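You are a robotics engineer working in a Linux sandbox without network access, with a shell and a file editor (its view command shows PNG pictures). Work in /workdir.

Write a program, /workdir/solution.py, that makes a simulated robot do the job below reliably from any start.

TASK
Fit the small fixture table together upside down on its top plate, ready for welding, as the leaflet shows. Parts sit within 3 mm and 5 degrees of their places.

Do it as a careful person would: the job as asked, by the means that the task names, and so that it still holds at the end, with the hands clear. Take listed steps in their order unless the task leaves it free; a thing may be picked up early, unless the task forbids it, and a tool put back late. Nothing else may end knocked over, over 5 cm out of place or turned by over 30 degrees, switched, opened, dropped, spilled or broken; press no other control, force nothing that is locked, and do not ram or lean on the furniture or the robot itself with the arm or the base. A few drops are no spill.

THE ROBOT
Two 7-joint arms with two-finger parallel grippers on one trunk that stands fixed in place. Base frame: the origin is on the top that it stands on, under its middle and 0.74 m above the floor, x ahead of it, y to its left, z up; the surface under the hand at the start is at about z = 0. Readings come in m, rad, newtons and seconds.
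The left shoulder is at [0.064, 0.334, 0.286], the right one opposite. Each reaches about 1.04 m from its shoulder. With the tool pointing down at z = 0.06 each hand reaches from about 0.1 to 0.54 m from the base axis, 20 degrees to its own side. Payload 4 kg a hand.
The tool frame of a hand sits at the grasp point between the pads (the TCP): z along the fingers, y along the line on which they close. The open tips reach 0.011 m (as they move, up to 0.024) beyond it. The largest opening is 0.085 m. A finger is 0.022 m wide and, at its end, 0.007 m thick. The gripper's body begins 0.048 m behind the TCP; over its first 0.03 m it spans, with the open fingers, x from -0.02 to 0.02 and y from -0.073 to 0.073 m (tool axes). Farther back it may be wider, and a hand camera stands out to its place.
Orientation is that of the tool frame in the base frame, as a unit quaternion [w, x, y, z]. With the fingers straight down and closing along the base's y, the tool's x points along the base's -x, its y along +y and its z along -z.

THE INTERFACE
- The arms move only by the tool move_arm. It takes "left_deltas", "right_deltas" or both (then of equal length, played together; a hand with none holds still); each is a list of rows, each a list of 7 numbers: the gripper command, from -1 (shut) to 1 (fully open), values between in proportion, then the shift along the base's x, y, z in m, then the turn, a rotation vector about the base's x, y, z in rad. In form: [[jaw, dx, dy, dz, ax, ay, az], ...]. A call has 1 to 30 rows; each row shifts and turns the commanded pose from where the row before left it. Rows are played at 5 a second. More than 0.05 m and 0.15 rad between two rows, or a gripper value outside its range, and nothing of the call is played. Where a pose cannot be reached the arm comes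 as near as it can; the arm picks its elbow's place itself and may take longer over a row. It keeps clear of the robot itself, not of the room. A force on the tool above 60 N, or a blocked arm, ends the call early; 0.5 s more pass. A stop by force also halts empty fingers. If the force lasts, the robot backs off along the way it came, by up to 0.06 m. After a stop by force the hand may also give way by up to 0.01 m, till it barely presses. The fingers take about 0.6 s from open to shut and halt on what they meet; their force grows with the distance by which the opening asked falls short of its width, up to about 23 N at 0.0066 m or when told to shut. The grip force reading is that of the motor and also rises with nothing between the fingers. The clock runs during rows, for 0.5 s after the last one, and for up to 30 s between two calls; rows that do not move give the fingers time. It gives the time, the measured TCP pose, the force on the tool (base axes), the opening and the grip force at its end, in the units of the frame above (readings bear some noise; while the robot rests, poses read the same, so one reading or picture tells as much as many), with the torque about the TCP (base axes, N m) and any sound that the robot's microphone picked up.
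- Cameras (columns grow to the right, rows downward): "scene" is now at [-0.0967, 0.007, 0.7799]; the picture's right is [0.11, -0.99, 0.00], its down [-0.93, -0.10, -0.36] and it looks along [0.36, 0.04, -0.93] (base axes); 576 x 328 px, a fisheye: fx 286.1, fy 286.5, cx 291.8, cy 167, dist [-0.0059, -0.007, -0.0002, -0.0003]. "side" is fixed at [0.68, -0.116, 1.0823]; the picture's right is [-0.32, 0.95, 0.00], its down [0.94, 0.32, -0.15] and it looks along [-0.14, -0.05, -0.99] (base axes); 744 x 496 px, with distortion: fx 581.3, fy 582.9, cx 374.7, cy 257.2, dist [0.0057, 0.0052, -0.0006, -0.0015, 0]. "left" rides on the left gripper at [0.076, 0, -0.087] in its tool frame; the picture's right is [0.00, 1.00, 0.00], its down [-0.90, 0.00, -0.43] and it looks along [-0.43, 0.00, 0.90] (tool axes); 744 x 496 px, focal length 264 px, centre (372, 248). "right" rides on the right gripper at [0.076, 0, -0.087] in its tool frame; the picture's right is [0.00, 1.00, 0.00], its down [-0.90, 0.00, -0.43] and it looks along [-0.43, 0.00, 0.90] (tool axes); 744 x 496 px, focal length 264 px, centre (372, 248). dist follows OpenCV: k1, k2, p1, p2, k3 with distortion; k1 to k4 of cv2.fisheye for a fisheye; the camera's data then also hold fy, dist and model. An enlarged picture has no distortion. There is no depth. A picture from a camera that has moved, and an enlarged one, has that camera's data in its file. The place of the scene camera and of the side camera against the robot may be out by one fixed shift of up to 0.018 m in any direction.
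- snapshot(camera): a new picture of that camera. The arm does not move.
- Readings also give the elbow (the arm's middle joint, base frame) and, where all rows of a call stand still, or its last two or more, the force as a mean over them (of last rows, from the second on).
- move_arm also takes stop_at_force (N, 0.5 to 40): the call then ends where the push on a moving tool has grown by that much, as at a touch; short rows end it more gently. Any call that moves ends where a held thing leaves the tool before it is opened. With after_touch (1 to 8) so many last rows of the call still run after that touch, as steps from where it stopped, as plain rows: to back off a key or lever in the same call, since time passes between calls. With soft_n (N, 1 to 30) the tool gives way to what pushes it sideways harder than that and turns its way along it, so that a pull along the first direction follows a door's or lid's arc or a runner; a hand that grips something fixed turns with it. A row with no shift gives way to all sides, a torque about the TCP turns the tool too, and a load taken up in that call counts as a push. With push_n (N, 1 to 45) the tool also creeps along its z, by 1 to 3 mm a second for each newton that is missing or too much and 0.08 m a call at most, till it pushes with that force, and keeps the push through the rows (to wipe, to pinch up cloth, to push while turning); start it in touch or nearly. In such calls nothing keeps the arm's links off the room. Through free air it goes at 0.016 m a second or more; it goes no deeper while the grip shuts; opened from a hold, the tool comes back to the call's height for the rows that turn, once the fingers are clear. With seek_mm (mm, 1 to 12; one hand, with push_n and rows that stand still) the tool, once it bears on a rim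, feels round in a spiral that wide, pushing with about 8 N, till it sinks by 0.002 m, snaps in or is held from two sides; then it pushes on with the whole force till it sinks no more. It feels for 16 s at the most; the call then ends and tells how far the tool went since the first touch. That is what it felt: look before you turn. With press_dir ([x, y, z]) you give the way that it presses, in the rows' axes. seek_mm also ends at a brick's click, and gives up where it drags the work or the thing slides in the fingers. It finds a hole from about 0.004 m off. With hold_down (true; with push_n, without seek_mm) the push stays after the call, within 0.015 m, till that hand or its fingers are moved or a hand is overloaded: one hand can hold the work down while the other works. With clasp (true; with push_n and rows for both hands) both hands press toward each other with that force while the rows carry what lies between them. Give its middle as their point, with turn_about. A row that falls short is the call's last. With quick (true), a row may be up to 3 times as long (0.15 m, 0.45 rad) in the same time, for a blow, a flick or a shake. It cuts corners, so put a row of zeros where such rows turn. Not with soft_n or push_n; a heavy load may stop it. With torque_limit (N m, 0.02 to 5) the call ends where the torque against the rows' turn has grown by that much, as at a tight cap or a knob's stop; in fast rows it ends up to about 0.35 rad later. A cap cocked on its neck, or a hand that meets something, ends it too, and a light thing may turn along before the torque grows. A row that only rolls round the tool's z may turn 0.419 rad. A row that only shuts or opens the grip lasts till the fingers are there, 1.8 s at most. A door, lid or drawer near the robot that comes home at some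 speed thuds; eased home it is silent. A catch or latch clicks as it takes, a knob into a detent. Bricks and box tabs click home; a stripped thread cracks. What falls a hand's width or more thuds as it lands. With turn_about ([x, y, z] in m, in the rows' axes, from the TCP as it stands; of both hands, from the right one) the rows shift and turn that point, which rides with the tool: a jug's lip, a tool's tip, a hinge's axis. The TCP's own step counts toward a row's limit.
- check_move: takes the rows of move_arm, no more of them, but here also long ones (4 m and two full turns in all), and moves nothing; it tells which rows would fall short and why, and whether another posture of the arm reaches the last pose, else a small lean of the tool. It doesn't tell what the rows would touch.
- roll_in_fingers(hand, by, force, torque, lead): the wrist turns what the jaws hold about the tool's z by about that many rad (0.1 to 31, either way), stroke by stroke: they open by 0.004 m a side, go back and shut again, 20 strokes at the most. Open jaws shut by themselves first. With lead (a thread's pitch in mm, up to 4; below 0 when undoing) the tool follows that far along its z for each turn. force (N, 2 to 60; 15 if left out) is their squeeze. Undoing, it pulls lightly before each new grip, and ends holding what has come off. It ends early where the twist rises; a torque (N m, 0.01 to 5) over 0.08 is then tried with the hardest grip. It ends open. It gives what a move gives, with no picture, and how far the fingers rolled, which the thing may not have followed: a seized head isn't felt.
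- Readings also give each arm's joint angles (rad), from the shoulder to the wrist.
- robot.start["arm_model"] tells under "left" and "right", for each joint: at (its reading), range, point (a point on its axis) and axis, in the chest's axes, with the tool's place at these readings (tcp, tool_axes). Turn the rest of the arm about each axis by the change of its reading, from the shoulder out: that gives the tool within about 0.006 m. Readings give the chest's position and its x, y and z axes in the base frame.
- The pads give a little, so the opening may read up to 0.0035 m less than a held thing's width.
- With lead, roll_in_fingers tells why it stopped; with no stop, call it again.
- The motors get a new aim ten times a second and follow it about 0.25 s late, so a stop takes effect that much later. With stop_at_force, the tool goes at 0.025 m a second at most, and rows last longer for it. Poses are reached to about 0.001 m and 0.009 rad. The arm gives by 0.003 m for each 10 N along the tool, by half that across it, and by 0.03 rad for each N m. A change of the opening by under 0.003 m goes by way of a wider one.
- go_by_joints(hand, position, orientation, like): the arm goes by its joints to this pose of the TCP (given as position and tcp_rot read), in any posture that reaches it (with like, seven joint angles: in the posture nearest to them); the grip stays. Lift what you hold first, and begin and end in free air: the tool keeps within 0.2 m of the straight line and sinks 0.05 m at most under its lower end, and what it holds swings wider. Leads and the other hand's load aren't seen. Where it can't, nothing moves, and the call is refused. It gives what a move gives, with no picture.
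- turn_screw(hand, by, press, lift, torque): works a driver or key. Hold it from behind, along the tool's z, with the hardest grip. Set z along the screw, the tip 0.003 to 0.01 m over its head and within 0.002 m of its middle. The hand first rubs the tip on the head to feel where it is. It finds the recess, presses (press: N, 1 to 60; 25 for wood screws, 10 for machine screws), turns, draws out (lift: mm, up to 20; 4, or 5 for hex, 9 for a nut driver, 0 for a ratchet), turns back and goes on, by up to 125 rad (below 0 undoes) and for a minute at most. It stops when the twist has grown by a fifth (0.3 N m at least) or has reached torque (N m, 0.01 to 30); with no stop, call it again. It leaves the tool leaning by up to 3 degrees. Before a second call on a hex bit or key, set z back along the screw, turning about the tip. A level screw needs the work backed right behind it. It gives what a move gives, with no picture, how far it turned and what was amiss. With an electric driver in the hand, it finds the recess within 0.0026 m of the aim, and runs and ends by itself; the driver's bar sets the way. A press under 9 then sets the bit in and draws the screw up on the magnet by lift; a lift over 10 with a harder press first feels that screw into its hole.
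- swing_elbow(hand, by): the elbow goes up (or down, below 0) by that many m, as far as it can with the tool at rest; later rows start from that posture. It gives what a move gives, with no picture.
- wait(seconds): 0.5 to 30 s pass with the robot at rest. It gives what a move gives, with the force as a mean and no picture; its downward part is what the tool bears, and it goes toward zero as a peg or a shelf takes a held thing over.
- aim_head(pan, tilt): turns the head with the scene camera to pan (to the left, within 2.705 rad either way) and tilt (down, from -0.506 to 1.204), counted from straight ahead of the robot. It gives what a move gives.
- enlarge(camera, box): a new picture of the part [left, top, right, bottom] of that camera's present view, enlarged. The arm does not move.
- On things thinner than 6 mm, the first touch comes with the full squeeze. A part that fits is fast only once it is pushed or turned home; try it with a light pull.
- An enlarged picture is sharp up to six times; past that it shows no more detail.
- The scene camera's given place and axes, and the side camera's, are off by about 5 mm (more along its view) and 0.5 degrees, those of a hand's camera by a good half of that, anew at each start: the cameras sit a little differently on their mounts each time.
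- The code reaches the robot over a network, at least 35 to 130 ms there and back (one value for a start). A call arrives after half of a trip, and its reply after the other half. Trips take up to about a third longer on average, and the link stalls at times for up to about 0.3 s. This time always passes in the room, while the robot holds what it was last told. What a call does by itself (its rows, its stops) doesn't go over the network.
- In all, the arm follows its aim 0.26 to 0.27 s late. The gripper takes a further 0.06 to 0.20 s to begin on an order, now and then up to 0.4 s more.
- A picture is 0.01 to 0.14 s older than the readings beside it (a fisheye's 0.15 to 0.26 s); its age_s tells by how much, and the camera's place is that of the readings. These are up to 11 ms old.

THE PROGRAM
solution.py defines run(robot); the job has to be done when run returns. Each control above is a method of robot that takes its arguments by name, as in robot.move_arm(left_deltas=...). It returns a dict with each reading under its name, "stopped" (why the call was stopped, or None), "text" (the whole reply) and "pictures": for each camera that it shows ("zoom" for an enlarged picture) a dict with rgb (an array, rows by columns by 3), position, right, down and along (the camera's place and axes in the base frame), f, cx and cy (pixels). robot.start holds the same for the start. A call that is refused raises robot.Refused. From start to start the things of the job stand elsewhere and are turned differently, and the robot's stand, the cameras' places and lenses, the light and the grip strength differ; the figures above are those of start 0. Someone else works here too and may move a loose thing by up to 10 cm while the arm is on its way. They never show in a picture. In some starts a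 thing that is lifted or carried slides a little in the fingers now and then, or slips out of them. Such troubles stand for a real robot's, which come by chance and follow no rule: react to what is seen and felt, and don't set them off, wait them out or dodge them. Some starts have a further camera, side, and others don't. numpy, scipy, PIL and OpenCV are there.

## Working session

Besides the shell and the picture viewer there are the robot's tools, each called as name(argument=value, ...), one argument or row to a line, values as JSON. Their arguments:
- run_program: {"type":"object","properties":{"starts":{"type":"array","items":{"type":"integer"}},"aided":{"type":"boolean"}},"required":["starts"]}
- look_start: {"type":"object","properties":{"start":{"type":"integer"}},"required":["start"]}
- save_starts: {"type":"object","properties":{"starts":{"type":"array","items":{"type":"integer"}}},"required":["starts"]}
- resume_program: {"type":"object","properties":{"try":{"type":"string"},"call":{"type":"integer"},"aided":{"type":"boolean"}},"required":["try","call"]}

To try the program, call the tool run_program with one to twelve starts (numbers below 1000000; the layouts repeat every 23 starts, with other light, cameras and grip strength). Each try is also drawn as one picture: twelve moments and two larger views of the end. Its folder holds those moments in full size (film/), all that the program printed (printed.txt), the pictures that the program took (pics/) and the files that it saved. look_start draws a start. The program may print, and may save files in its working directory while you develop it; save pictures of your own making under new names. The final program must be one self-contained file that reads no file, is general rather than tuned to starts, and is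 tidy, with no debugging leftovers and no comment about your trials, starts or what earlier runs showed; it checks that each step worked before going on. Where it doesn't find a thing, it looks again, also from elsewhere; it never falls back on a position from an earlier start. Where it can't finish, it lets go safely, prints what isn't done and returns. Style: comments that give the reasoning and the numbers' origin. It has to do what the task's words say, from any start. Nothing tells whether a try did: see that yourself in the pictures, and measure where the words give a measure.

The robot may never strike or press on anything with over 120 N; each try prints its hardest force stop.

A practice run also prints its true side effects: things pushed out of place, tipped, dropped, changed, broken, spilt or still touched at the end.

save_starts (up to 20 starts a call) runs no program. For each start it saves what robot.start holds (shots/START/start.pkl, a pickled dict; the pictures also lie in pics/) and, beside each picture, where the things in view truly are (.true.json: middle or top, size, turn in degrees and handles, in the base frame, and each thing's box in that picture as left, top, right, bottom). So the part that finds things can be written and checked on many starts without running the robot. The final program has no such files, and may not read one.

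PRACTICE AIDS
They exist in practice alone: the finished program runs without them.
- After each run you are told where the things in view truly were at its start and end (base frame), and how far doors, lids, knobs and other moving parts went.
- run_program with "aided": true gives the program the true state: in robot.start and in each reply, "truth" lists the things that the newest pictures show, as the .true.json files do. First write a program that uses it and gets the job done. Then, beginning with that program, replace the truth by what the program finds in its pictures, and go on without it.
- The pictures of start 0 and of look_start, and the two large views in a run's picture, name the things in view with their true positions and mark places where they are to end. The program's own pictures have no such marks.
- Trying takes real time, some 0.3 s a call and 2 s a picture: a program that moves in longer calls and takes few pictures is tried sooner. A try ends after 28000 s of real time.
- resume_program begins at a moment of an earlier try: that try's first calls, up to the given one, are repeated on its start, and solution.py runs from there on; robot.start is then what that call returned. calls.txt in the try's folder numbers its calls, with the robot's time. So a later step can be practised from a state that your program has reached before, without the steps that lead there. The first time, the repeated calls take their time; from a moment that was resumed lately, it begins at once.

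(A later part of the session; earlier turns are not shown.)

```bash
cd /workdir && cat dev/s/30_arm.py
```

```text
# ---------------------------------------------------------------- the arm

# The hand camera's mount, from the robot's description: place, then right, down and along.
CAMERA = Pose((0.076, 0, -0.087), np.array([(0, 1, 0), (-0.9028, 0, -0.4301), (-0.4301, 0, 0.9028)]).T)
UPPER, FORE, WRIST = 0.4209, 0.3144, 0.3095     # upper arm, forearm, and wrist's centre to TCP
SPAN = (0.267, 0.721)       # shoulder to wrist with the elbow a little inside its limits
BEND = 1.9                  # the same for the angle between forearm and hand
RECLINE = 0.2               # how far the upper arm may lean back: what is behind the robot is not seen
TWIST = 2.0                 # hand's turn from the arm's plane that leaves the last joint room to spare
BY_POST = 0.085             # how near the arm's plane may come to the head's post: half of both their widths
RAISED = {1: 0.02, 3: 1.0}  # shoulder and elbow angles with the upper arm upright and the hand over 0.5 m high
SHUT, OPEN = -1.0, 1.0


def jaw_for(width):
    return width / 0.0425 - 1


def down(yaw, lean=0.0):
    """Fingers down with the camera's side toward yaw; lean swings the tips toward that side."""
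    c, s = np.cos(yaw), np.sin(yaw)
    return np.array([[c, s, 0], [s, -c, 0], [0, 0, -1.0]]) @ turn((0, lean, 0))


def yaw_of(R):
    """The yaw from which the least tilt leads to this hand orientation."""
    return np.arctan2(R[0, 1] + R[1, 0], R[0, 0] - R[1, 1])


def raised(angles):
    return np.array([RAISED.get(joint, angle) for joint, angle in enumerate(angles)])


def shift_and_turn(start, end):
    return np.r_[end.p - start.p, rotvec(end.R @ start.R.T)]


class Arm:
    """Moves one hand by absolute poses, and keeps track of the pose last commanded (aim)."""

    def __init__(self, robot, side):
        self.robot, self.side = robot, side
        model = robot.start['arm_model'][side]
        chest = Pose(robot.start['chest position'], np.transpose(robot.start['chest axes']))
        self.zero, self.limits = np.array(model['at']), np.transpose(model['range'])
        self.points, self.axes = chest(model['point']), unit(np.array(model['axis']) @ chest.R.T)
        self.tool = chest @ Pose(model['tcp'], Rotation.from_matrix(np.transpose(model['tool_axes'])).as_matrix())
        self.shoulder = at_height(self.points[0], self.points[1, 2])
        self.jaw, self.correction = OPEN, np.zeros(6)
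        self.fence = None       # a pose whose +y side the wrist keeps out of
        self.take(robot.start)
        self.aim = self.pose

    def take(self, reply):
        w, x, y, z = reply[self.side + '_tcp_rot']
        self.pose = Pose(reply[self.side + '_position'], Rotation.from_quat([x, y, z, w]).as_matrix())
        self.elbow, self.force = np.array(reply[self.side + '_elbow']), np.array(reply[self.side + '_contact_force'])
        self.opening, self.angles = reply[self.side + '_opening'], np.array(reply[self.side + '_joint angles'])
        self.stopped = bool(reply.get('stopped')) or 'out of reach' in reply.get('text', '')

    def view(self):
        self.take(self.robot.wait(seconds=0.5))     # a picture is older than its camera's data: let the arm settle
        if np.linalg.norm(self.pose.p - self.aim.p) > 0.005:        # not the arm's own error, but left from a push
            self.own_up()
        picture = self.robot.snapshot(camera=self.side)['pictures'][self.side]
        return View(picture, self.correction, self.opening)

    # -- postures

    def forward(self, angles):
        """The tool's pose at these joint angles, and each joint's point and axis."""
        chain, points, axes = Pose(), [], []
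        for point, axis, angle in zip(self.points, self.axes, angles - self.zero):
            points.append(chain(point))
            axes.append(chain.R @ axis)
            chain = chain @ Pose(point, turn(angle * axis)) @ Pose(-point)
        return chain @ self.tool, np.array(points), np.array(axes)

    def elbow_up(self, goal):
        """Joint angles for the pose with the upper arm untwisted (damped least squares)."""
        free, solutions = [0, 1, 3, 4, 5, 6], []
        for roll in (-2, 0, 2):
            angles = np.array([self.azimuth(goal.p) * np.sign(self.axes[0, 2]), 0.5, 0, 1.4, 0, 1.2, roll])
            for _ in range(50):
                pose, points, axes = self.forward(angles)
                miss = shift_and_turn(pose, goal) * np.repeat((1, 0.3), 3)
                slopes = np.hstack([np.cross(axes, pose.p - points), 0.3 * axes])[free].T
                step = slopes.T @ np.linalg.solve(slopes @ slopes.T + 2e-4 * np.eye(6), miss)
                angles[free] += step / max(1, np.abs(step).max() / 0.4)
                angles = np.clip(angles, self.limits[0] + 0.02, self.limits[1] - 0.02)
            solutions.append((np.linalg.norm(miss), list(angles)))
        return np.array(min(solutions)[1])

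    def by_joints(self, angles, depth=0):
        """Goes to that posture. Where the robot finds no way that is straight enough, it goes in stages:
        by way of raised postures, in which all joints can turn high over the bench, and in halves of those."""
        pose = self.forward(angles)[0]
        x, y, z, w = Rotation.from_matrix(pose.R).as_quat().tolist()
        try:
            self.take(self.robot.go_by_joints(hand=self.side, position=pose.p.tolist(), orientation=[w, x, y, z],
                                              like=angles.tolist()))
        except self.robot.Refused:
            if depth > 3:
                raise
            stages = [(self.angles + angles) / 2] if depth else [raised(self.angles), raised(angles)]
            for stage in (*stages, angles):
                self.by_joints(stage, depth + 1)
        self.aim = self.pose

    def park(self):
        """Upper arm upright and the hand high: out of the head's view and of the other arm's way."""
        self.by_joints(raised([-0.15 * np.sign(self.shoulder[1] * self.axes[0, 2]), 0, 0, 0, 0, 0.7, 0]))

    def raise_elbow(self):
        """The elbow drifts round the line from shoulder to wrist; swung far out it could meet a wall."""
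        line, out = unit(self.pose((0, 0, -WRIST)) - self.shoulder), self.elbow - self.shoulder
        out = out - line * (line @ out)
        drop = np.linalg.norm(out) * np.hypot(line[0], line[1]) - out[2]
        if drop > 0.025:
            self.take(self.robot.swing_elbow(hand=self.side, by=float(drop)))

    # -- reach

    def azimuth(self, p):
        return bearing(p - self.shoulder)

    def reaches(self, pose):
        """Whether the arm takes the pose with its elbow up and its wrist neither over nor behind the shoulder."""
        wrist = pose.p - WRIST * pose.R[:, 2]
        line = wrist - self.shoulder
        span, out = np.linalg.norm(line), np.hypot(line[0], line[1])
        nearest = span if line[2] > 0 else out      # a wrist below the shoulder has to be able to rise past it
        if nearest < SPAN[0] or span > SPAN[1] or out < 0.12 or line[0] < -0.6 * out:
            return False
        past_post = self.shoulder + line * np.clip(-self.shoulder[:2] @ line[:2] / out ** 2, 0, 1)
        if np.hypot(*past_post[:2]) < BY_POST or (self.fence and (wrist - self.fence.p) @ self.fence.R[:, 1] > 0):
            return False
        slope = np.arctan2(line[2], out)
        upper = slope + np.arccos((span ** 2 + UPPER ** 2 - FORE ** 2) / (2 * span * UPPER))
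        fore = slope - np.arccos((span ** 2 + FORE ** 2 - UPPER ** 2) / (2 * span * FORE))
        bend = (np.cos(fore) * heading(bearing(line)) + np.sin(fore) * UP) @ pose.R[:, 2]
        return upper < np.pi / 2 + RECLINE and bend > np.cos(BEND)

    def twist(self, pose):
        return wrap(yaw_of(pose.R) - self.azimuth(pose((0, 0, -WRIST))))

    def within_reach(self, pose, about=None):
        """The pose, tilted about its TCP (or another point) as little as brings it within reach."""
        about = pose.p if about is None else about
        axis = unit(np.cross(UP, about - self.shoulder))
        for angle, sign in itertools.product(np.arange(0, 0.8, 0.01), (1, -1)):
            tilted = Pose(about, turn(sign * angle * axis)) @ (pose + -about)
            if self.reaches(tilted):
                return tilted
        return pose

    def facing(self, target, yaw, lean, distance, above):
        """The hand's pose that shows the target from that distance, above the picture's middle by that tangent."""
        pose = Pose(target, down(yaw, lean)) @ Pose(-CAMERA((0, -above * distance, distance)))
        return self.within_reach(pose, target)

    # -- moves

    def move(self, poses, step=0.049, **options):
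        """Straight from pose to pose in rows of at most step; tells whether it ran to the end."""
        rows = []
        for pose in poses:
            change = shift_and_turn(self.aim, pose)
            count = int(np.ceil(max(1, np.linalg.norm(change[:3]) / step, np.linalg.norm(change[3:]) / 0.149)))
            rows += [[float(self.jaw), *(change / count).tolist()]] * count
            self.aim = pose
        for first in range(0, len(rows), 30):
            self.take(self.robot.move_arm(**{self.side + '_deltas': rows[first:first + 30]}, **options))
            if self.stopped:
                self.aim = self.pose
                return False
        if 'push_n' in options:         # the push moves the commanded height by itself
            self.aim = Pose(at_height(self.aim.p, self.pose.p[2]), self.aim.R)
        return True

    def rise_to(self, height):
        goal = self.within_reach(Pose(at_height(self.aim.p, max(height, self.aim.p[2])), self.aim.R))
        if not self.move([goal], step=0.02):        # a call also ends where the fingers part from a thing
            self.move([goal], step=0.02)

    def grip(self, jaw):
        self.jaw = jaw
        self.move([self.aim])

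    def feel(self, pose, force=5):
        """Goes slowly toward the pose; tells whether it touched something on the way."""
        return not self.move([pose], step=0.005, stop_at_force=force)

    def rub(self, point, push):
        """Slides the hand level to over the point at 5 mm a second, pressing down with push."""
        goal = Pose(at_height(point, self.aim.p[2]), self.aim.R)
        return self.move([goal], step=0.001, push_n=push, press_dir=[0, 0, -1])

    def own_up(self):
        """Takes the measured pose as the commanded one, so that the next move makes up for the
        difference. Only after a slow move: a fast one leaves a lag that goes by itself."""
        self.aim = self.pose

    def legs(self, goal, height, via):
        """Lists of poses: up to the height, across by the points via (turning over the last), down to the goal.

        The yaw is counted from the arm's plane, so the hand never turns through its last joint's stop.
        """
        def state(pose):
            yaw, azimuth = yaw_of(pose.R), self.azimuth(pose((0, 0, -WRIST)))
            return np.r_[pose.p, azimuth + wrap(yaw - azimuth), rotvec(down(yaw).T @ pose.R)]

        first, last = state(self.aim), state(goal)
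        way = [first, first.copy(), last.copy(), last]
        for middle in way[1:3]:
            middle[2] = max(middle[2], height)
        stages = [(point, first[3]) for point in via] + [(point, last[3]) for point in via[-1:]]
        way[2:2] = [np.r_[point[:2], height, yaw, (first[4:] + last[4:]) / 2] for point, yaw in stages]
        legs = []
        for a, b in zip(way, way[1:]):
            count = np.ceil(max(np.linalg.norm(b[:3] - a[:3]) / 0.044, np.linalg.norm(b[3:] - a[3:]) / 0.13, 1))
            legs.append([self.within_reach(Pose(x[:3], down(x[3]) @ turn(x[4:])))
                         for x in np.linspace(a, b, 3 * int(count) + 1)])
        return legs

    def follow(self, legs, stride=3):
        """Goes along the legs if the robot says that it can from its present posture; tells whether it got there.

        Every so many poses make a row. Each leg's first row stands still, so that no corner is cut.
        """
        legs = [leg for leg in legs if np.abs(shift_and_turn(leg[0], leg[-1])).max() > 1e-6]
        poses = [pose for leg in legs for pose in leg[::stride]][1:] or [self.aim]
        some = poses[::-(len(poses) // 31 + 1)][::-1]       # a check takes 30 rows at the most
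        rows = [[float(self.jaw), *shift_and_turn(a, b).tolist()] for a, b in zip([self.aim, *some], some)]
        if 'would fall short' in self.robot.check_move(**{self.side + '_deltas': rows})['text']:
            return False
        if not self.move(poses):
            return False
        miss = shift_and_turn(self.pose, self.aim)
        return np.linalg.norm(miss[:3]) < 0.012 and np.linalg.norm(miss[3:]) < 0.08
```

```bash
cd /workdir && cat dev/s/40_plan.py
```

```text
# ---------------------------------------------------------------- planning

# The leaflet's steps 2 to 6: each part's place in the plate's axes. Seated ribs have their tabs
# 4 mm deep in the 5 mm plate; the frames stand on it, between the inner and the outer short rib.
PLACES = ([(LONG, level((0, s * y, 0.0185), 0)) for y in LONG_AT for s in (-1, 1)]
          + [(SHORT, level((s * x, 0, 0.0185), np.pi / 2)) for x in SHORT_AT for s in (-1, 1)]
          + [(FRAME, level((s * np.mean(SHORT_AT), 0, 0.06), np.pi / 2)) for s in (-1, 1)])
STANDS = {LONG: 0.024, SHORT: 0.024, FRAME: 0.0575}     # height of the middle, in a rack or on the bench
MIDDLE = {LONG: 0.002, SHORT: 0.002, FRAME: 0.0425}     # the middle of the bar that is gripped, in own axes
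# The TCP in the part's axes: 31 mm of a rib and all of a frame's bar lie between the pads. On ribs
# it is 8 mm toward the camera, whose weight then rests on the part's middle.
GRIP = {LONG: (0.008, 0, 0.013), SHORT: (0.008, 0, 0.013), FRAME: (0, 0, 0.0455)}
WIDE = {LONG: 0.021, SHORT: 0.021, FRAME: 0.051}        # opening to come down over a part
SLACK = 0.035       # a part that slides farther than this in the fingers has left them
SPARE = (0.0012, 0.0006, 0.0001)    # room round the hand: the arm's own error; less where nothing else is left
RUN_UP = 0.045      # the last of the way to a grip goes straight along the fingers
# What the hand fills above a rib while it takes or fits it, in the rib's axes.
HEADROOM = Shape('headroom', None, [(-0.05, 0.05, -0.068, 0.068, 0.06, 0.2)])

# kind: 'top', 'side' or 'face'; pose: the part as it will lie between the pads; tool: the TCP in
# its axes; start: the TCP before the fingers shut, with the opening width.
Grip = namedtuple('Grip', 'kind cost pose tool start width')
Plan = namedtuple('Plan', 'part grip goal')


def lies_flat(part):
    return abs(part.pose.R[2, 1]) > 0.5


def same_place(a, b):
    return np.linalg.norm(a.p - b.p) < 0.004 and abs(a.R[:, 0] @ b.R[:, 0]) > 0.998 and abs(a.R[2, 2] - b.R[2, 2]) < 0.3


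def spine_of(part, lower=0.0):
    """Points along the middle of the part's bar, or that much lower."""
    return part.pose(np.linspace(-1, 1, 60)[:, None] * (part.shape.high[0], 0, 0) + (MIDDLE[part.shape] - lower) * UP)


class Scene:
    """What is known of the bench, and the choice of grips, ways and places on it."""

    def __init__(self, arm, plate):
        self.arm, self.plate = arm, plate
        self.loose, self.fitted = [], {}        # parts yet to fit; parts fitted, by their index in PLACES
        self.racks = {}
        self.fixed = [Thing(COLUMN, Pose(arm.shoulder * (1, s, 0))) for s in (-1, 1)] + [Thing(POST, Pose())]
        self.ground = []                        # the views that show where the bench is bare
        self.misses = []                        # the kind of each grip that has missed, and the part's pose
        self.spare = SPARE[0]

    def parts(self, shape=None):
        return [part for part in (*self.loose, *self.fitted.values()) if shape in (None, part.shape)]

    def things(self, *but):
        return [thing for thing in (self.plate, *self.parts(), *self.racks.values(), *self.fixed) if thing not in but]

    def missing(self, shape):
        return sum(kind is shape for kind, _ in PLACES) - len(self.parts(shape))

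    def forget(self, part):
        self.loose = [other for other in self.loose if other is not part]
        self.fitted = {index: other for index, other in self.fitted.items() if other is not part}

    def missed(self, part, kind=None):
        """How often a grip (of that kind) has missed the part as it lies now."""
        return sum(kind in (None, tried) and same_place(pose, part.pose) for tried, pose in self.misses)

    def place(self, index):
        return self.plate.pose @ PLACES[index][1]

    def slots(self, shape):
        return [self.racks[shape].pose @ Pose((0, y, STANDS[shape])) for y in SLOTS]

    def stands(self, part):
        """Whether a frame stands on the bench, or a rib in its rack (where it has 9 degrees of play)."""
        height, (pitch, _, upright) = part.pose.p[2], part.pose.R[2]
        if abs(height - STANDS[part.shape]) > 0.002 or abs(pitch) > 0.02 or upright < 0.975:
            return False
        return part.shape is FRAME or any(in_line(part.pose, slot, 0.006) for slot in self.slots(part.shape))

    def buried(self, part):
        """Whether the part cannot be there: with a third of its spine inside other things, with the foot of its
        bar through a rack's teeth, or with a corner well inside the bench."""
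        inside = np.any([other.holds(spine_of(part)) for other in self.things(part) if other not in self.fixed], axis=0)
        return (inside.mean() > 0.33 or part.bounds()[0][2] < -0.006
                or any(rack.holds(spine_of(part, 0.014), 0.0015).any() for rack in self.racks.values()))

    def covered(self, part):
        spine = spine_of(part)
        return any(other.meets(spine, spine + UP).min() < 1 for other in self.loose if other is not part)

    def settle(self, part):
        """Lays a part that is on its side onto what is under it, if that moves no point by over 4 mm.

        The pictures give its height and roll less well than the fingertips need them. It rests in that
        plane, of all that clear its supports, which is the lowest at its middle.
        """
        shape, pose = part.shape, part.pose
        side = np.sign(pose.R[2, 1])
        face = np.array([(x, -side * shape.high[1], z) for (x0, x1), _, (z0, z1) in shape.boxes
                         for x in np.arange(x0 + 0.0015, x1, 0.003) for z in np.linspace(z0 + 0.0015, z1 - 0.0015, 6)])
        above = pose(face) + 0.004 * UP
        free = np.min([other.meets(above, above * (1, 1, 0)) for other in self.things(part)], axis=0)
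        terms = np.column_stack([np.ones(len(face)), face[:, 0], face[:, 2]])
        gaps = np.where(free > 0, free, 1) * above[:, 2] - 0.004        # what starts inside a thing is beside it
        sink = linprog([-1, 0, -MIDDLE[shape]], A_ub=terms, b_ub=gaps, bounds=(None, None)).x
        if sink is not None and np.abs(terms @ sink).max() < 0.004:
            part.pose = (pose + -sink[0] * UP).nudged([0, 0, 0, side * sink[2], 0, -side * sink[1]])

    def room(self, thing, *but, enough=0.03):
        """The least gap between the thing and all else. Tall things get 4 mm more: they meet the
        hand's body and wrist, whose places are less sure than the fingers'."""
        gaps = [thing.gap(other, enough + 0.004) - 0.004 * (other.shape in (FRAME, LEAFLET))
                for other in self.things(*but)]
        return min(thing.bounds()[0][2], *gaps)

    def hand_fits(self, width, pose, *but):
        """Whether the hand can come to the pose along its fingers."""
        return all(self.room(Thing(hand_shape(width), pose @ Pose(-back * UP)), *but, enough=0.002) > self.spare
                   for back in np.linspace(0, RUN_UP, 4))

    # -- ways

    def route(self, goal, load, floor):
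        """The lowest way for the hand that passes everything by 10 mm; failing that, the roomiest.

        load is the held part in tool axes, or None. It is taken to hang as low as a slide could leave it,
        and may be turned over the plate, where its ends have the most room. What is too tall to be
        passed over is passed by way of the plate.
        """
        arm, hand = self.arm, hand_shape(round(max(self.arm.opening, 0.0425 * (self.arm.jaw + 1)), 3))
        vias = [[]]
        if load and abs(wrap(yaw_of(goal.R) - yaw_of(arm.aim.R))) > 0.3:
            along = heading(yaw_of(arm.aim.R))
            points = [self.plate.pose((0, y, 0)) for y in (0, -0.03, 0.03)]
            vias += [[p] for p in points] + [[arm.aim.p + along * (along @ (p - arm.aim.p)), p] for p in points]
        best, found, heights = 0.001, None, np.arange(max(floor, min(arm.aim.p[2], goal.p[2])), 0.45, 0.015)
        for height, via in [*itertools.product(heights, vias), *itertools.product(heights, [[self.plate.pose.p]])]:
            legs, gap = arm.legs(goal, height, via), 0.01
            for pose in itertools.chain(*legs[1:-1]):
                gap = min(gap, self.room(Thing(hand, pose), enough=0.01))
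                if load:
                    gap = min(gap, self.room(Thing(load.shape, pose @ load.pose + (0.01 - SLACK) * UP), enough=0.01))
                if gap <= best:
                    break
            else:
                best, found = gap + 1e-4, legs
                if best > 0.01:
                    break
        return found

    # -- grips

    def top_grips(self, part):
        """Grips on the two faces, from the top edge.

        A lean in the part's plane keeps the pads flat on it and brings near and far places within reach.
        A rib may also be tipped by the shutting fingers: within its play if it stands in the rack, and by
        up to 40 degrees if it lies with its top edge free, so that one finger gets under it.
        """
        shape, pose, pivot = part.shape, part.pose, -0.016
        leans, tips, racked = np.arange(-0.4, 0.41, 0.05), [0], shape is not FRAME and self.stands(part)
        if racked:
            pivot, tips = COMB_TOP - 0.003 - STANDS[shape], np.arange(-0.15, 0.151, 0.01)
            pose = level(pose((0, 0, pivot)), bearing(pose.R[:, 0])) + -pivot * UP
        elif shape is not FRAME:
            leans, tips = leans[::2], np.arange(-0.7, 0.71, 0.1)
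        for end, lean, tip in itertools.product(ENDWISE, leans, tips):
            tipped = pose @ end @ rolled(tip, pivot)
            # A steep scoop is 6 mm shallower, or the lower finger would meet the bench under the rack.
            tool = Pose(GRIP[shape], down(0, lean)) + 0.006 * (abs(tip) > 0.45) * UP
            width = round(WIDE[shape] + 0.013 * abs(tip), 3)
            edge = (tipped.inverse() @ part.pose)((0, 0, shape.high[2]))[1]
            aside = np.sign(edge) * max(0, abs(edge) - (width / 2 - shape.high[1] - 0.002))
            cost = 2 * abs(lean) + 10 * abs(tip) + 20 * max(0, abs(tip) - 0.12) * racked
            yield Grip('top', cost, tipped, tool, tipped @ (tool + (0, aside, 0)), width)

    def side_grips(self, part):
        """Grips across the bar of a part that lies on its side; on a rib only the fingertips get hold."""
        shape = part.shape
        if shape is FRAME:
            sizes, tips, shifts = ((0.051, 0.025), (0.041, 0.024), (0.041, 0.015)), 0.2, (0, -0.025, 0.025)
        else:       # the shifts stay clear of the tabs
            sizes, tips, shifts = ((0.044, 0.002), (0.041, 0.002)), 0.1, (0, -0.03, 0.03) if shape is LONG else (0,)
        leans, tips = np.arange(-3, 4) / 10, np.arange(-2, 3) * tips
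        for end, (rank, (width, bite)), lean, tip, shift in itertools.product(ENDWISE, enumerate(sizes), leans, tips, shifts):
            tipped = part.pose @ end @ rolled(tip, MIDDLE[shape])
            side = np.sign(tipped.R[2, 1])
            tool = Pose((shift, side * (shape.high[1] - bite + tip_length(width)), MIDDLE[shape]),
                        turn((-side * np.pi / 2, 0, 0)) @ down(0, lean))
            cost = 6 * abs(lean) + 10 * abs(tip) + 40 * abs(shift) + 1.2 * rank
            yield Grip('side', cost, tipped, tool, tipped @ tool, width)

    def face_grips(self, rib):
        """The two fingertips 4 mm over a flat rib's face, and 50 mm apart along it so that it keeps its bearing."""
        for end, lean, shift in itertools.product(ENDWISE, np.arange(-5, 6) / 10, (0, -0.008, 0.008)):
            pose = rib.pose @ end
            side = np.sign(pose.R[2, 1])
            tip = Pose((0, 0.006 * side, MIDDLE[rib.shape] + shift),
                       turn((-side * np.pi / 2, 0, 0)) @ down(np.pi / 2, lean))
            tool = tip @ Pose((0.011 * np.sign(lean), 0, -tip_length(0.05)))     # leaning, its lower edge touches
            yield Grip('face', 6 * abs(lean) + 100 * abs(shift), pose, tool, pose @ tool, 0.05)

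    def grips(self, part, kind):
        return {'top': self.top_grips, 'side': self.side_grips, 'face': self.face_grips}[kind](part)

    def can_take(self, part, grip, *but):
        """Whether the hand gets to the grip, at most 56 degrees from upright, without touching anything.
        What has missed twice is not tried again."""
        return (grip.start.R[2, 2] < -0.56 and self.arm.reaches(grip.start) and self.missed(part, grip.kind) < 2
                and self.arm.reaches(grip.pose @ grip.tool + 0.02 * UP)
                and self.hand_fits(grip.width, grip.start, part, *but)
                and Thing(hand_shape(grip.width, True), grip.start).gap(part, 0.002) > 0.001)

    def plan(self, part, grips, goals, *but):
        """The first of the goals that one of the grips can take the part to, with the easiest such grip."""
        arm, grips = self.arm, sorted(grips, key=lambda grip: grip.cost)
        grips = list(itertools.dropwhile(lambda grip: not self.can_take(part, grip, *but), grips))
        can_take = functools.cache(lambda k: self.can_take(part, grips[k], *but))
        for goal in goals if grips else ():
            options = []
            for (k, grip), end in itertools.product(enumerate(grips), ENDWISE):
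                put = goal @ end @ grip.tool
                if put.R[2, 2] < 0.05 and arm.reaches(put) and arm.reaches(put + 0.04 * UP):
                    twists = np.abs([arm.twist(grip.start), arm.twist(put), arm.twist(Pose(put.p, grip.start.R))])
                    options.append((grip.cost + 0.1 * twists.sum() + 5 * max(0, twists.max() - TWIST), k, goal @ end))
            for _, k, end in sorted(options, key=lambda option: option[0]):
                if can_take(k) and self.hand_fits(grips[k].width, end @ grips[k].tool, part, *but):
                    return Plan(part, grips[k], end)
        return None

    # -- places

    def lying_on(self, part, pose):
        """The other loose parts that are at that pose of the part, or over it."""
        return [other for other in self.loose if other is not part
                and any(Thing(part.shape, pose + rise * UP).gap(other, 0.002) < 0.001 for rise in np.arange(4) * 0.02)]

    def in_the_way(self, thing, margin):
        """Whether the thing is where the hand will be for one of the ribs that are left."""
        poses = [self.place(index) for index, (shape, _) in enumerate(PLACES)
                 if index not in self.fitted and shape is not FRAME]
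        poses += [part.pose for part in self.loose if part.shape is not FRAME]
        return any(Thing(HEADROOM, pose).gap(thing) < margin for pose in poses)

    def spots(self, part, *but):
        """Poses in which a frame can stand, or a rib lie, on bare bench and in nobody's way; the nearest first.
        A long rib also has room along the plate's middle."""
        stance = Pose(STANDS[FRAME] * UP) if part.shape is FRAME else Pose(0.002 * UP) @ rolled(np.pi / 2)
        on_plate = Thing(part.shape, self.plate.pose @ Pose(PLATE.high[2] * UP) @ stance)
        if part.shape is LONG and all(on_plate.gap(other) > 0.02 for other in self.things(part, self.plate, *but)):
            yield on_plate.pose
        steps, base = np.arange(-0.45, 0.451, 0.015), bearing(self.plate.pose.R[:, 0])
        x, y, yaw = (grid.ravel() for grid in np.meshgrid(steps, steps, base + np.arange(6) * np.pi / 6))
        middle = np.column_stack([part.pose.p[0] + x, part.pose.p[1] + y, np.zeros(len(x))])
        along, across = (np.column_stack([np.cos(a), np.sin(a), np.zeros(len(a))]) for a in (yaw, yaw + np.pi / 2))
        keep = np.argsort(np.hypot(x, y) + 0.015 * np.abs(wrap(2 * (yaw - bearing(part.pose.R[:, 0])))))
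        for a, b in itertools.product((-1.03, -0.5, 0.5, 1.03), (-0.032, 0.032)):       # all round its foot
            points = middle[keep] + a * part.shape.high[0] * along[keep] + b * across[keep]
            keep = keep[np.any([view.shows(points) & (view.read(view.wood, view.project(points)) > 0.5)
                                for view in self.ground], axis=0)]
        for k in keep:
            spot = Thing(part.shape, level(middle[k], yaw[k]) @ stance)
            if (self.arm.reaches(Pose(spot.pose(GRIP[part.shape]), down(0))) and not self.in_the_way(spot, 0.014)
                    and all(spot.gap(other) > 0.02 for other in self.things(part, *but))):
                yield spot.pose

    def homes(self, part):
        """Where a part can wait upright: a frame on the bench, a rib in its rack next to the others."""
        if part.shape is FRAME:
            return self.spots(part)
        slots = [slot for slot in self.slots(part.shape) if not self.lying_on(part, slot)]
        return sorted(slots, key=lambda slot: -np.linalg.norm(slot.p - self.plate.pose.p))

    def beds(self, rib, goal, *but):
        """Poses in which a rib can lie flat on a rack's combs and be scooped up from there."""
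        for rack, y, way, side in itertools.product(self.racks.values(), (0, 0.022, 0.04, 0.05), (-1, 1), (-1, 1)):
            bed = Thing(rib.shape, rack.pose @ Pose((0, way * y, COMB_TOP + 0.002)) @ rolled(side * np.pi / 2))
            if (all(bed.gap(other) > 0.009 for other in self.things(rib, rack, *but))
                    and self.plan(bed, self.top_grips(bed), [goal], rib, *but)):
                yield bed.pose

    def drags(self, rib, *but):
        """The straight ways, as lists of poses, along which a flat rib can be dragged.

        3 mm higher, it is clear of what it lies on but not of the plate's rim or a rail.
        """
        def free(pose):
            return all(Thing(rib.shape, pose + 0.003 * UP).gap(other, 0.001) > 0 for other in self.things(rib, *but))

        along = heading(bearing(rib.pose.R[:, 0]))
        for side, slant in itertools.product((-1, 1), (0, -2, 2)):
            way = side * np.cross(UP, along) + slant * along
            yield list(itertools.takewhile(free, (rib.pose + far * way for far in np.arange(0.004, 0.06, 0.002))))

    def clearings(self, rib, *but):
        """Poses to which a flat rib can be dragged so that the fingers get at both its edges.

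        Along each way the middle of the first good stretch is taken; long stretches come first.
        """
        def good(pose):
            moved = Thing(rib.shape, pose)
            return any(self.can_take(moved, grip, rib, *but) for grip in self.side_grips(moved) if grip.cost < 3)

        stretches = [list(itertools.islice(filter(good, way), 7)) for way in self.drags(rib, *but)]
        stretches = sorted(filter(None, stretches),
                           key=lambda stretch: (-min(len(stretch), 5), np.linalg.norm(stretch[0].p - rib.pose.p)))
        return [stretch[len(stretch) // 2] for stretch in stretches]

    # -- what to do next

    def plan_aside(self, part, *reserved):
        """A plan to get a part out of the way, and clear of the reserved things: upright if it can be, else flat."""
        def clear(poses):
            return (pose for pose in poses if not same_place(pose, part.pose)
                    and all(Thing(part.shape, pose).gap(thing) > 0.02 for thing in reserved))

        plan = self.plan(part, self.top_grips(part), clear(self.homes(part)))
        if plan or not lies_flat(part):
            return plan
        return self.plan(part, self.side_grips(part), clear(self.spots(part)))

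    def plan_toward(self, part, goal, *but):
        """A plan to take the part to the goal, or else a step toward a lie in which its top can be gripped."""
        blocking = [other for other in self.lying_on(part, goal) if other not in but]
        plan = self.plan(part, self.top_grips(part), [goal], *but, *blocking)
        if plan or not lies_flat(part):
            return None if blocking else plan
        if part.shape is FRAME:
            return self.plan(part, self.side_grips(part), self.spots(part, *but), *but)
        if not any(self.can_take(part, grip, *but) for grip in self.side_grips(part)):
            return self.plan(part, self.face_grips(part), self.clearings(part, *but), *but)
        plan = self.plan(part, self.side_grips(part), self.beds(part, goal, *but), *but)
        # While the racks have no room for a bed it waits, but not where the work would box it in.
        if not plan and any(part.gap(other) < 0.002 for other in (self.plate, *self.parts()) if other is not part):
            plan = self.plan(part, self.side_grips(part), self.spots(part, *but), *but)
        return plan if plan and not same_place(plan.goal, part.pose) else None

    def next_plan(self, index):
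        """The next move toward filling that place."""
        shape, goal = PLACES[index][0], self.place(index)
        for frame in self.loose if shape is not FRAME else ():
            if frame.shape is FRAME and (not self.stands(frame) or self.in_the_way(frame, 0.006)):
                plan = self.plan_aside(frame)
                if plan:
                    return plan

        def order(part):        # uncovered parts first, of those the fallen ones, then the nearest
            return self.covered(part), self.stands(part), np.linalg.norm(part.pose.p - self.plate.pose.p)

        parts = sorted((part for part in self.loose if part.shape is shape), key=order)
        for part in parts:
            plan = self.plan_toward(part, goal)
            if plan:
                return plan
        # Another part may lie on the place, or too close for the fingers: then that one has to go first.
        movable = self.loose + [part for part in self.fitted.values() if part.shape is shape]
        for part, other in itertools.product(parts, movable):
            near = other is not part and (part.gap(other, 0.1) < 0.1 or Thing(shape, goal).gap(other, 0.1) < 0.1)
            wish = near and self.plan_toward(part, goal, other)
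            if wish:
                hand = hand_shape(wish.grip.width)
                plan = self.plan_aside(other, Thing(shape, wish.goal), Thing(hand, wish.grip.start),
                                       Thing(hand, wish.goal @ wish.grip.tool))
                if plan:
                    return plan
        # The last resort is to drag a fallen rib as far as it goes, toward the plate: it will lie differently then.
        for rib in self.loose:
            if rib.shape is not FRAME and lies_flat(rib):
                ends = sorted((way[-1] for way in self.drags(rib) if len(way) > 5),
                              key=lambda end: np.linalg.norm(end.p - self.plate.pose.p))
                plan = self.plan(rib, self.face_grips(rib), ends)
                if plan:
                    return plan
        return None
```

```bash
cd /workdir && sed -n 1,350p dev/s/50_job.py
```

```text
# ---------------------------------------------------------------- the job

ENTRY = {LONG: 0.004, SHORT: 0.036, FRAME: 0.036}       # how far above its seat a part first meets others
LOOSE = {LONG: 0.008, SHORT: 0.008, FRAME: 0.035}       # opening that only keeps it from toppling
# Where a part can rest level, in the axes of its place: a long rib with half of each tab past its slot,
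# the others on top of the ribs.
REST = {LONG: (0.012, 0), SHORT: (0.01, 0.01), FRAME: (0.01, 0.01)}

# How far a pose may be off in a fit (shifts, then turns, in the thing's own axes).
ON_BENCH = (0.02, 0.02, 1e-4, 1e-4, 1e-4, 0.1)
UPRIGHT = (0.01, 0.01, 3e-4, 0.003, 0.002, 0.05)
RACKED = (0.01, 0.01, 3e-4, 0.05, 0.002, 0.05)
STANDING = {LONG: RACKED, SHORT: RACKED, FRAME: UPRIGHT}
SEATED = (0.002, 0.002, 0.004, 0.03, 0.03, 0.01)
ANYHOW = (0.01, 0.01, 0.01, 0.3, 0.1, 0.1)
GOOD = 0.6          # share of a thing's edges that must match; shadows and faint edges take up to a third
SURE = 0.75         # a share that a wrong pose does not reach

# Views of the plate that tell its pose and the hand camera's mount apart: opposite yaws show the mount's
# shift, two heights its tilt, and the two from over the plate's ends its roll. For each: the target
# along the plate, the share of a half turn, and the lean, distance and above of Arm.facing.
CALIBRATION = ((0, 0, 0.35, 0.42, 0), (-0.18, 0, 0.15, 0.4, 0.3), (0.18, 0, 0.15, 0.4, 0.3), (0, 1, 0.35, 0.42, 0),
               (0, 0.8, 0.2, 0.24, 0), (0, 0.4, 0.1, 0.2, 0), (0, 0, 0.2, 0.24, 0))
SKIM = 0.005        # a frame lifted by this much is off the bench, for all that the arm gives
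HIGH = 0.29         # a TCP at this height is clear of all on the bench, known or not


class GiveUp(Exception):
    """The job cannot go on."""


class NoWay(GiveUp):
    """The hand does not get to a pose."""


class Dropped(Exception):
    """The part is not between the fingers."""


def leaflet_in(views, known):
    """The leaflet, placed so that in all views together its sheet covers the most paper and the least wood.

    What an outline encloses is summed along it, from a table of each picture's running sums.
    None if there is no such sheet within 0.6 m of the first known thing.
    """
    tables = []
    for view in views:
        shown = (view.clear > 0) & ~np.any([view.cover(thing) for thing in known], axis=0)
        tables.append(cv2.integral(np.where(view.paper, 1, -0.1 - 0.9 * view.wood) * shown / view.f ** 2))

    def covered(x):
        c, s = np.cos(x[..., 2:]), np.sin(x[..., 2:])
        a, b, z = SHEET.T
        points = np.stack(np.broadcast_arrays(x[..., :1] + c * a - s * b, x[..., 1:2] + s * a + c * b, z), -1)
        total = 0
        for view, table in zip(views, tables):
            u, v = np.moveaxis(np.clip(view.project(points) + 0.5, 0, view.clear.shape[::-1]), -1, 0)
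            between, onward = (u + np.roll(u, -1, -1)) / 2, np.roll(v, -1, -1)
            sums = [map_coordinates(table, [row, between], order=1).sum(-1) for row in (v, onward)]
            total += (sums[1] - sums[0]) * np.sign((between * (onward - v)).sum(-1))
        return total

    steps = np.arange(-0.6, 0.61, 0.05)
    seeds = np.array(list(itertools.product(steps, steps, np.arange(18) * np.pi / 9))) + at_height(known[0].pose.p, 0)
    best = min((minimize(lambda x: -covered(x), x, method='Nelder-Mead', tol=1e-4,
                         options={'initial_simplex': np.vstack([x, x + np.diag([0.03, 0.03, 0.2])])})
                for x in seeds[np.argsort(-covered(seeds))[:12]]), key=lambda result: result.fun)
    return Thing(LEAFLET, level(at_height(best.x, 0), best.x[2])) if -best.fun > 0.1 else None


def plate_in(view, around, radius, others, give=ON_BENCH):
    best, found = GOOD - 0.15, None
    for pose in view.bars(PLATE, 0.005, around, radius, 4):
        plate = Thing(PLATE, pose + -0.0025 * UP)
        match = fit(plate, [view], others, give, 0.01).overall
        if match > best:
            best, found = match, plate
    return found


def like(pose, other):
    """The pose, turned end for end if that brings it nearer to the other."""
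    return pose @ ENDWISE[int(pose.R[:, 0] @ other.R[:, 0] < 0)]


class Job:
    def __init__(self, robot):
        self.robot, self.arm, self.scene = robot, None, None
        self.held = self.in_hand = None         # the part in the fingers; its pose in tool axes

    # -- going and looking

    def travel(self, goal, floor=0.0):
        arm = self.arm
        for again in (False, True):
            if again:       # a joint would come to its stop, or something was met: rise and take the usual posture
                arm.rise_to(HIGH + 0.04)
                arm.by_joints(arm.elbow_up(arm.within_reach(Pose(at_height(goal.p, HIGH + 0.04), goal.R))))
                self.check_hold()
            legs = self.scene.route(goal, self.held and Thing(self.held.shape, self.in_hand), floor)
            arrived = legs and arm.follow(legs)
            self.check_hold()
            if arrived:
                return
        raise NoWay('the hand finds no way to where it has to go')

    def look(self, target, yaws, lean, distance, above=0.3, floor=0.0):
        """A list with one view of the target, from farther off where there is no room; empty if none can be had."""
        arm = self.arm
        arm.jaw = OPEN      # open fingers leave the picture's middle free
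        for farther, yaw in itertools.product(np.arange(0, 0.2, 0.03), yaws):
            pose = arm.facing(target, yaw, lean, distance + farther, above)
            if (arm.reaches(pose) and abs(arm.twist(pose)) < 2.6 and pose.p[2] > floor
                    and self.scene.room(Thing(hand_shape(0.085), pose)) > 0.02 and self.scene.route(pose, None, floor)):
                with contextlib.suppress(NoWay):
                    self.travel(pose, floor)
                    arm.raise_elbow()
                    return [arm.view()]
        return []

    def crosswise(self, pose):
        """The hand's two yaws that lay a thing's length across the picture, the less twisted one first."""
        azimuth = self.arm.azimuth(pose.p)
        twist = wrap(2 * (bearing(pose.R[:, 0]) + np.pi / 2 - azimuth)) / 2
        return azimuth + twist, azimuth + twist - np.copysign(np.pi, twist)

    def both_sides(self, pose, floor=0.0):
        """Two views of a long thing, from 20 degrees to either side of it."""
        yaws = self.crosswise(pose)
        return self.look(pose.p, yaws, -0.2, 0.27, floor=floor) + self.look(pose.p, yaws, 0.5, 0.27, floor=floor)

    def over_plate(self):
        """Two views straight down from points diagonally apart, which together show the height of every edge."""
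        pose = self.scene.plate.pose
        targets = sorted(pose([(-0.06, -0.03, 0), (0.06, 0.03, 0)]), key=lambda p: np.linalg.norm(p - self.arm.aim.p))
        return [view for target in targets for view in self.look(target, self.crosswise(pose), 0.03, 0.3, 0.42)]

    def head_view(self, pan, tilt):
        """The middle of the fisheye's picture, enlarged to be rid of its distortion."""
        self.robot.aim_head(pan=pan, tilt=tilt)
        return View(self.robot.enlarge(camera='scene', box=[132, 7, 452, 327])['pictures']['zoom'])

    # -- finding things

    def survey(self):
        """Finds the plate with the head, measures it and the hand's camera on it, then finds all else."""
        arms = [Arm(self.robot, side) for side in ('left', 'right')]
        for arm in arms:
            arm.rise_to(arm.pose.p[2] + 0.08)       # a move by joints may sink 0.05 m
            arm.park()
        for pan, tilt in ((0, 1.1), (0.5, 1.0), (-0.5, 1.0), (0, 0.8)):
            head = self.head_view(pan, tilt)
            plate = plate_in(head, 0.45 * heading(pan), 0.45, [], (0.02, 0.02, 0.02, 0.02, 0.02, 0.1))
            if plate:
                break
        else:
            raise GiveUp('the plate was not found')
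        rough = plate.pose
        arm = self.arm = min(arms, key=lambda arm: np.linalg.norm(arm.shoulder - rough.p))
        scene = self.scene = Scene(arm, plate)
        arm.by_joints(arm.elbow_up(Pose(at_height(rough.p, HIGH + 0.04), down(arm.azimuth(rough.p), 0.3))))
        wide = self.calibrate() or self.calibrate()
        if not wide:
            raise GiveUp('the plate could not be measured')
        # The head's own error is taken out by making it agree about the plate.
        head.camera = plate.pose @ like(rough, plate.pose).inverse() @ head.camera
        scene.ground = wide + [head]
        # When the head looked, the upper arms stood upright on their columns.
        robot = [Thing(part.shape, part.pose + z * UP) for part in scene.fixed for z in (0, COLUMN.high[2])]
        leaflet = leaflet_in(scene.ground, [plate, *robot])
        if leaflet:
            scene.fixed.append(leaflet)
            if leaflet.pose.inverse()(plate.pose.p)[1] < 0:     # the easel may well stand before a wall
                arm.fence = leaflet.pose @ Pose((0, LEAFLET.high[1], 0))
        for shape in (FRAME, LONG, SHORT):
            self.find_standing(shape, wide)

    def calibrate(self):
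        """Measures the plate and the hand camera's mount. Gives the high views, which show the bench all round."""
        arm, plate, views = self.arm, self.scene.plate, []
        near, far = self.crosswise(plate.pose)
        for shift, share, lean, distance, above in CALIBRATION:
            first, yaw = not views, near + share * (far - near)
            views += self.look(plate.pose((shift, 0, 0)), [yaw], lean, distance, above, HIGH * (distance > 0.3))
            if first and views:
                found = plate_in(views[0], plate.pose.p, 0.15, []) or plate
                plate.pose = level(at_height(found.pose.p, PLATE.high[2]), bearing(found.pose.R[:, 0]))
        if len(views) < 5:
            return None
        fit(plate, views, [], ON_BENCH, 0.01, calibrate=True)
        if min(fit(plate, views, [], ON_BENCH, 0.003, calibrate=True)) < GOOD + 0.1:
            return None
        error = views[0].given.inverse() @ views[0].camera
        arm.correction = np.r_[error.p, rotvec(error.R)]
        return [view for view in views if view.camera.p[2] > 0.3]

    def measure(self, part, views, give, reach=0.006):
        """Fits a part that is roughly known; gives the share of its edges that match, where its ends
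        and notches, which are few and less sure, count for a third."""
        if not views:
            return 0
        others = self.scene.things(part)
        fit(part, views, others, give, reach)
        slid, results = slide(part, views, others, 0.025), []
        for pose in [slid] + [part.pose] * int(np.linalg.norm(slid.p - part.pose.p) > 0.002):
            part.pose = pose
            _, lengthwise, cross = fit(part, views, others, give, 0.003)
            results.append((min((2 * lengthwise + cross) / 3, cross + 0.25), part.pose))
        match, part.pose = max(results, key=lambda result: result[0])
        if part.shape in MIDDLE and match > GOOD and lies_flat(part):
            self.scene.settle(part)
        return 0 if part.shape in MIDDLE and self.scene.buried(part) else match

    def measure_from(self, poses, part, views):
        """Measures the part from each of the poses on, and leaves it where it matches best.

        A rib may have dropped into a slot of its rack. Its edge shows two lines 4 mm apart and a fit may
        catch the wrong one, so that much aside is tried too.
        """
        if part.shape is not FRAME:
            poses = poses + [slot for slot in self.scene.slots(part.shape) if in_line(part.pose, slot, 0.025)]
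        hops = 0.004 * np.array([(0, 0, 0), (0, 1, 0), (0, -1, 0), (0, 0, 1), (0, 0, -1)])
        for reach in (0.008, 0.002):
            results = []
            for part.pose in poses:
                results.append((self.measure(part, views, ANYHOW, reach), part.pose))
            match, part.pose = max(results, key=lambda result: result[0])
            poses = [part.pose @ Pose(hop) for hop in hops]
        return match

    def measure_anew(self, part, views):
        """Whether a part is found near where it was. A knock may leave it leaning: a rib by 23 degrees in slots."""
        poses = [part.pose @ rolled(angle, part.shape.low[2]) for angle in (0, -0.2, 0.2, -0.4, 0.4)]
        return self.measure(part, views, ANYHOW, 0.003) > SURE + 0.1 or self.measure_from(poses, part, views) > GOOD

    def add_standing(self, shape, view, around, radius, views):
        """Adds parts of that shape, as they are laid out: frames singly, ribs as a row in their rack.
        They are sought in the view, and measured in the views."""
        scene = self.scene
        model, offsets, height = (FRAME, [0], 0.1) if shape is FRAME else (ROW[shape], SLOTS, 0.026)

        def free(thing):
            return all(thing.gap(other) > 0.003 for other in scene.things())

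        for pose in view.bars(shape, height, around, radius, 12) if scene.missing(shape) else ():
            trials = [Thing(model, Pose(at_height(pose.p, STANDS[shape]), pose.R) @ Pose((0, -y, 0))) for y in offsets]
            matches = [free(trial) and self.measure(trial, views, UPRIGHT) for trial in trials]
            best = trials[np.argmax(matches)]
            if max(matches) > GOOD and free(best):
                scene.loose += [Thing(shape, best.pose @ Pose((0, y, 0))) for y in offsets]
                if shape is not FRAME:
                    scene.racks[shape] = Thing(RACK[shape], level(at_height(best.pose.p, 0), bearing(best.pose.R[:, 0])))
                if not scene.missing(shape):
                    return

    def stops(self, around):
        """Points to look down at, one after the other: the given one, then a ring round it."""
        return [at_height(around, 0)] + [at_height(around, 0) + 0.25 * heading(k * np.pi / 3) for k in range(6)]

    def find_standing(self, shape, wide):
        """Finds all parts of that shape in the views at hand; failing that, in new ones from elsewhere."""
        scene = self.scene
        for view in scene.ground:
            self.add_standing(shape, view, scene.plate.pose.p, 0.48, wide)
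        for target in self.stops(scene.plate.pose.p):
            if scene.missing(shape):
                for view in self.look(target, [self.arm.azimuth(target)], 0.3, 0.42, floor=HIGH):
                    self.add_standing(shape, view, target, 0.3, [view])
        if scene.missing(shape):
            raise GiveUp(f'a {shape.name} was not found')

    def track_plate(self, views):
        """Measures the plate anew; it is loose, and what is fitted moves with it."""
        scene, plate = self.scene, self.scene.plate
        before, others = plate.pose, scene.things(plate)
        if self.held:
            others.append(Thing(self.held.shape, self.arm.pose @ self.in_hand))
        for again in (False, True) if views else ():
            found = plate_in(views[0], before.p, 0.15, others) if again else plate
            if found:
                plate.pose = like(found.pose, before)
                if fit(plate, views, others, ON_BENCH).overall > GOOD:
                    for index, part in scene.fitted.items():
                        part.pose = scene.place(index)
                    return True
        plate.pose = before
        return False

    def at_place(self, part, index):
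        """Whether the part is at that place: the job allows 3 mm and 5 degrees, and less is asked here.
        It cannot lie deeper than its seat, so such a reading counts less."""
        place = self.scene.place(index)
        off = place.inverse() @ like(part.pose, place)
        shift = np.linalg.norm([*off.p[:2], max(off.p[2], -off.p[2] / 3)])
        return part.shape is PLACES[index][0] and shift < 0.0025 and np.linalg.norm(rotvec(off.R)) < np.radians(4.5)

    def note(self, part):
        """Enters a part that has been measured: as fitted if it is at an open place, else as loose."""
        scene = self.scene
        scene.forget(part)
        for index in range(len(PLACES)):
            if index not in scene.fitted and self.at_place(part, index):
                scene.fitted[index], part.pose = part, scene.place(index)
                return
        scene.loose.append(part)

    def doubted(self, part, views):
        """Whether the views show enough of where the part is believed to be, and disagree with that."""
        others, trial = self.scene.things(part), Thing(part.shape, part.pose)
        views = [view for view in views if len(view.outline(part, others)[0]) >= 40]
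        if not views:
            return False
        for index, other in self.scene.fitted.items():
            if other is part:
                return fit(trial, views, others, SEATED, 0.003).overall < GOOD or not self.at_place(trial, index)
        match = fit(trial, views, others, ANYHOW, 0.003).overall
        return match < GOOD - 0.1 or np.linalg.norm(trial.pose.p - part.pose.p) > 0.015

    def check_parts(self, views):
        """Looks more closely at each part that the views cast doubt on, and forgets one that has gone."""
        scene = self.scene
        for part in scene.parts():
            if self.doubted(part, views):
                close = self.both_sides(part.pose, 0.15)
                if part not in scene.loose and close and not self.doubted(part, close):
                    continue
                if self.measure_anew(part, close):
                    self.note(part)
                else:
                    scene.forget(part)

    def rough_poses(self, shape, view, around):
        layer = view.unexplained(shape, self.scene.things())
        return [pose for height in ((0.025, 0.09) if shape is FRAME else (0.025,))
                for pose in view.bars(shape, height, around, 0.3, 3, layer)
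                if not any(thing.holds([pose.p]) for thing in self.scene.fixed)]

    def lie_of(self, shape, pose, views):
        """The best match, and the part, for one that lies roughly along that pose in whatever roll."""
        layers = [view.unexplained(shape, self.scene.things()) for view in views]
        line = centre_line(views, layers, pose, shape, 0.01)
        poses = [line @ rolled(k * np.pi / 9) @ Pose(-MIDDLE[shape] * UP) for k in range(-6, 7)]
        if shape is not FRAME:      # of an upright rib, little but the top edge may stand out
            layers = [layer * view.ridges(np.linalg.norm(view.camera.p - pose.p)) for view, layer in zip(views, layers)]
            line = centre_line(views, layers, pose, shape, 0.0015)
        poses += [line @ rolled(angle) @ Pose(-shape.high[2] * UP) for angle in (0, -0.2, 0.2, -0.4, 0.4, -0.7, 0.7)]
        part = Thing(shape, pose)
        return self.measure_from(poses, part, views), part

    def add_fallen(self, shape, view, around):
```

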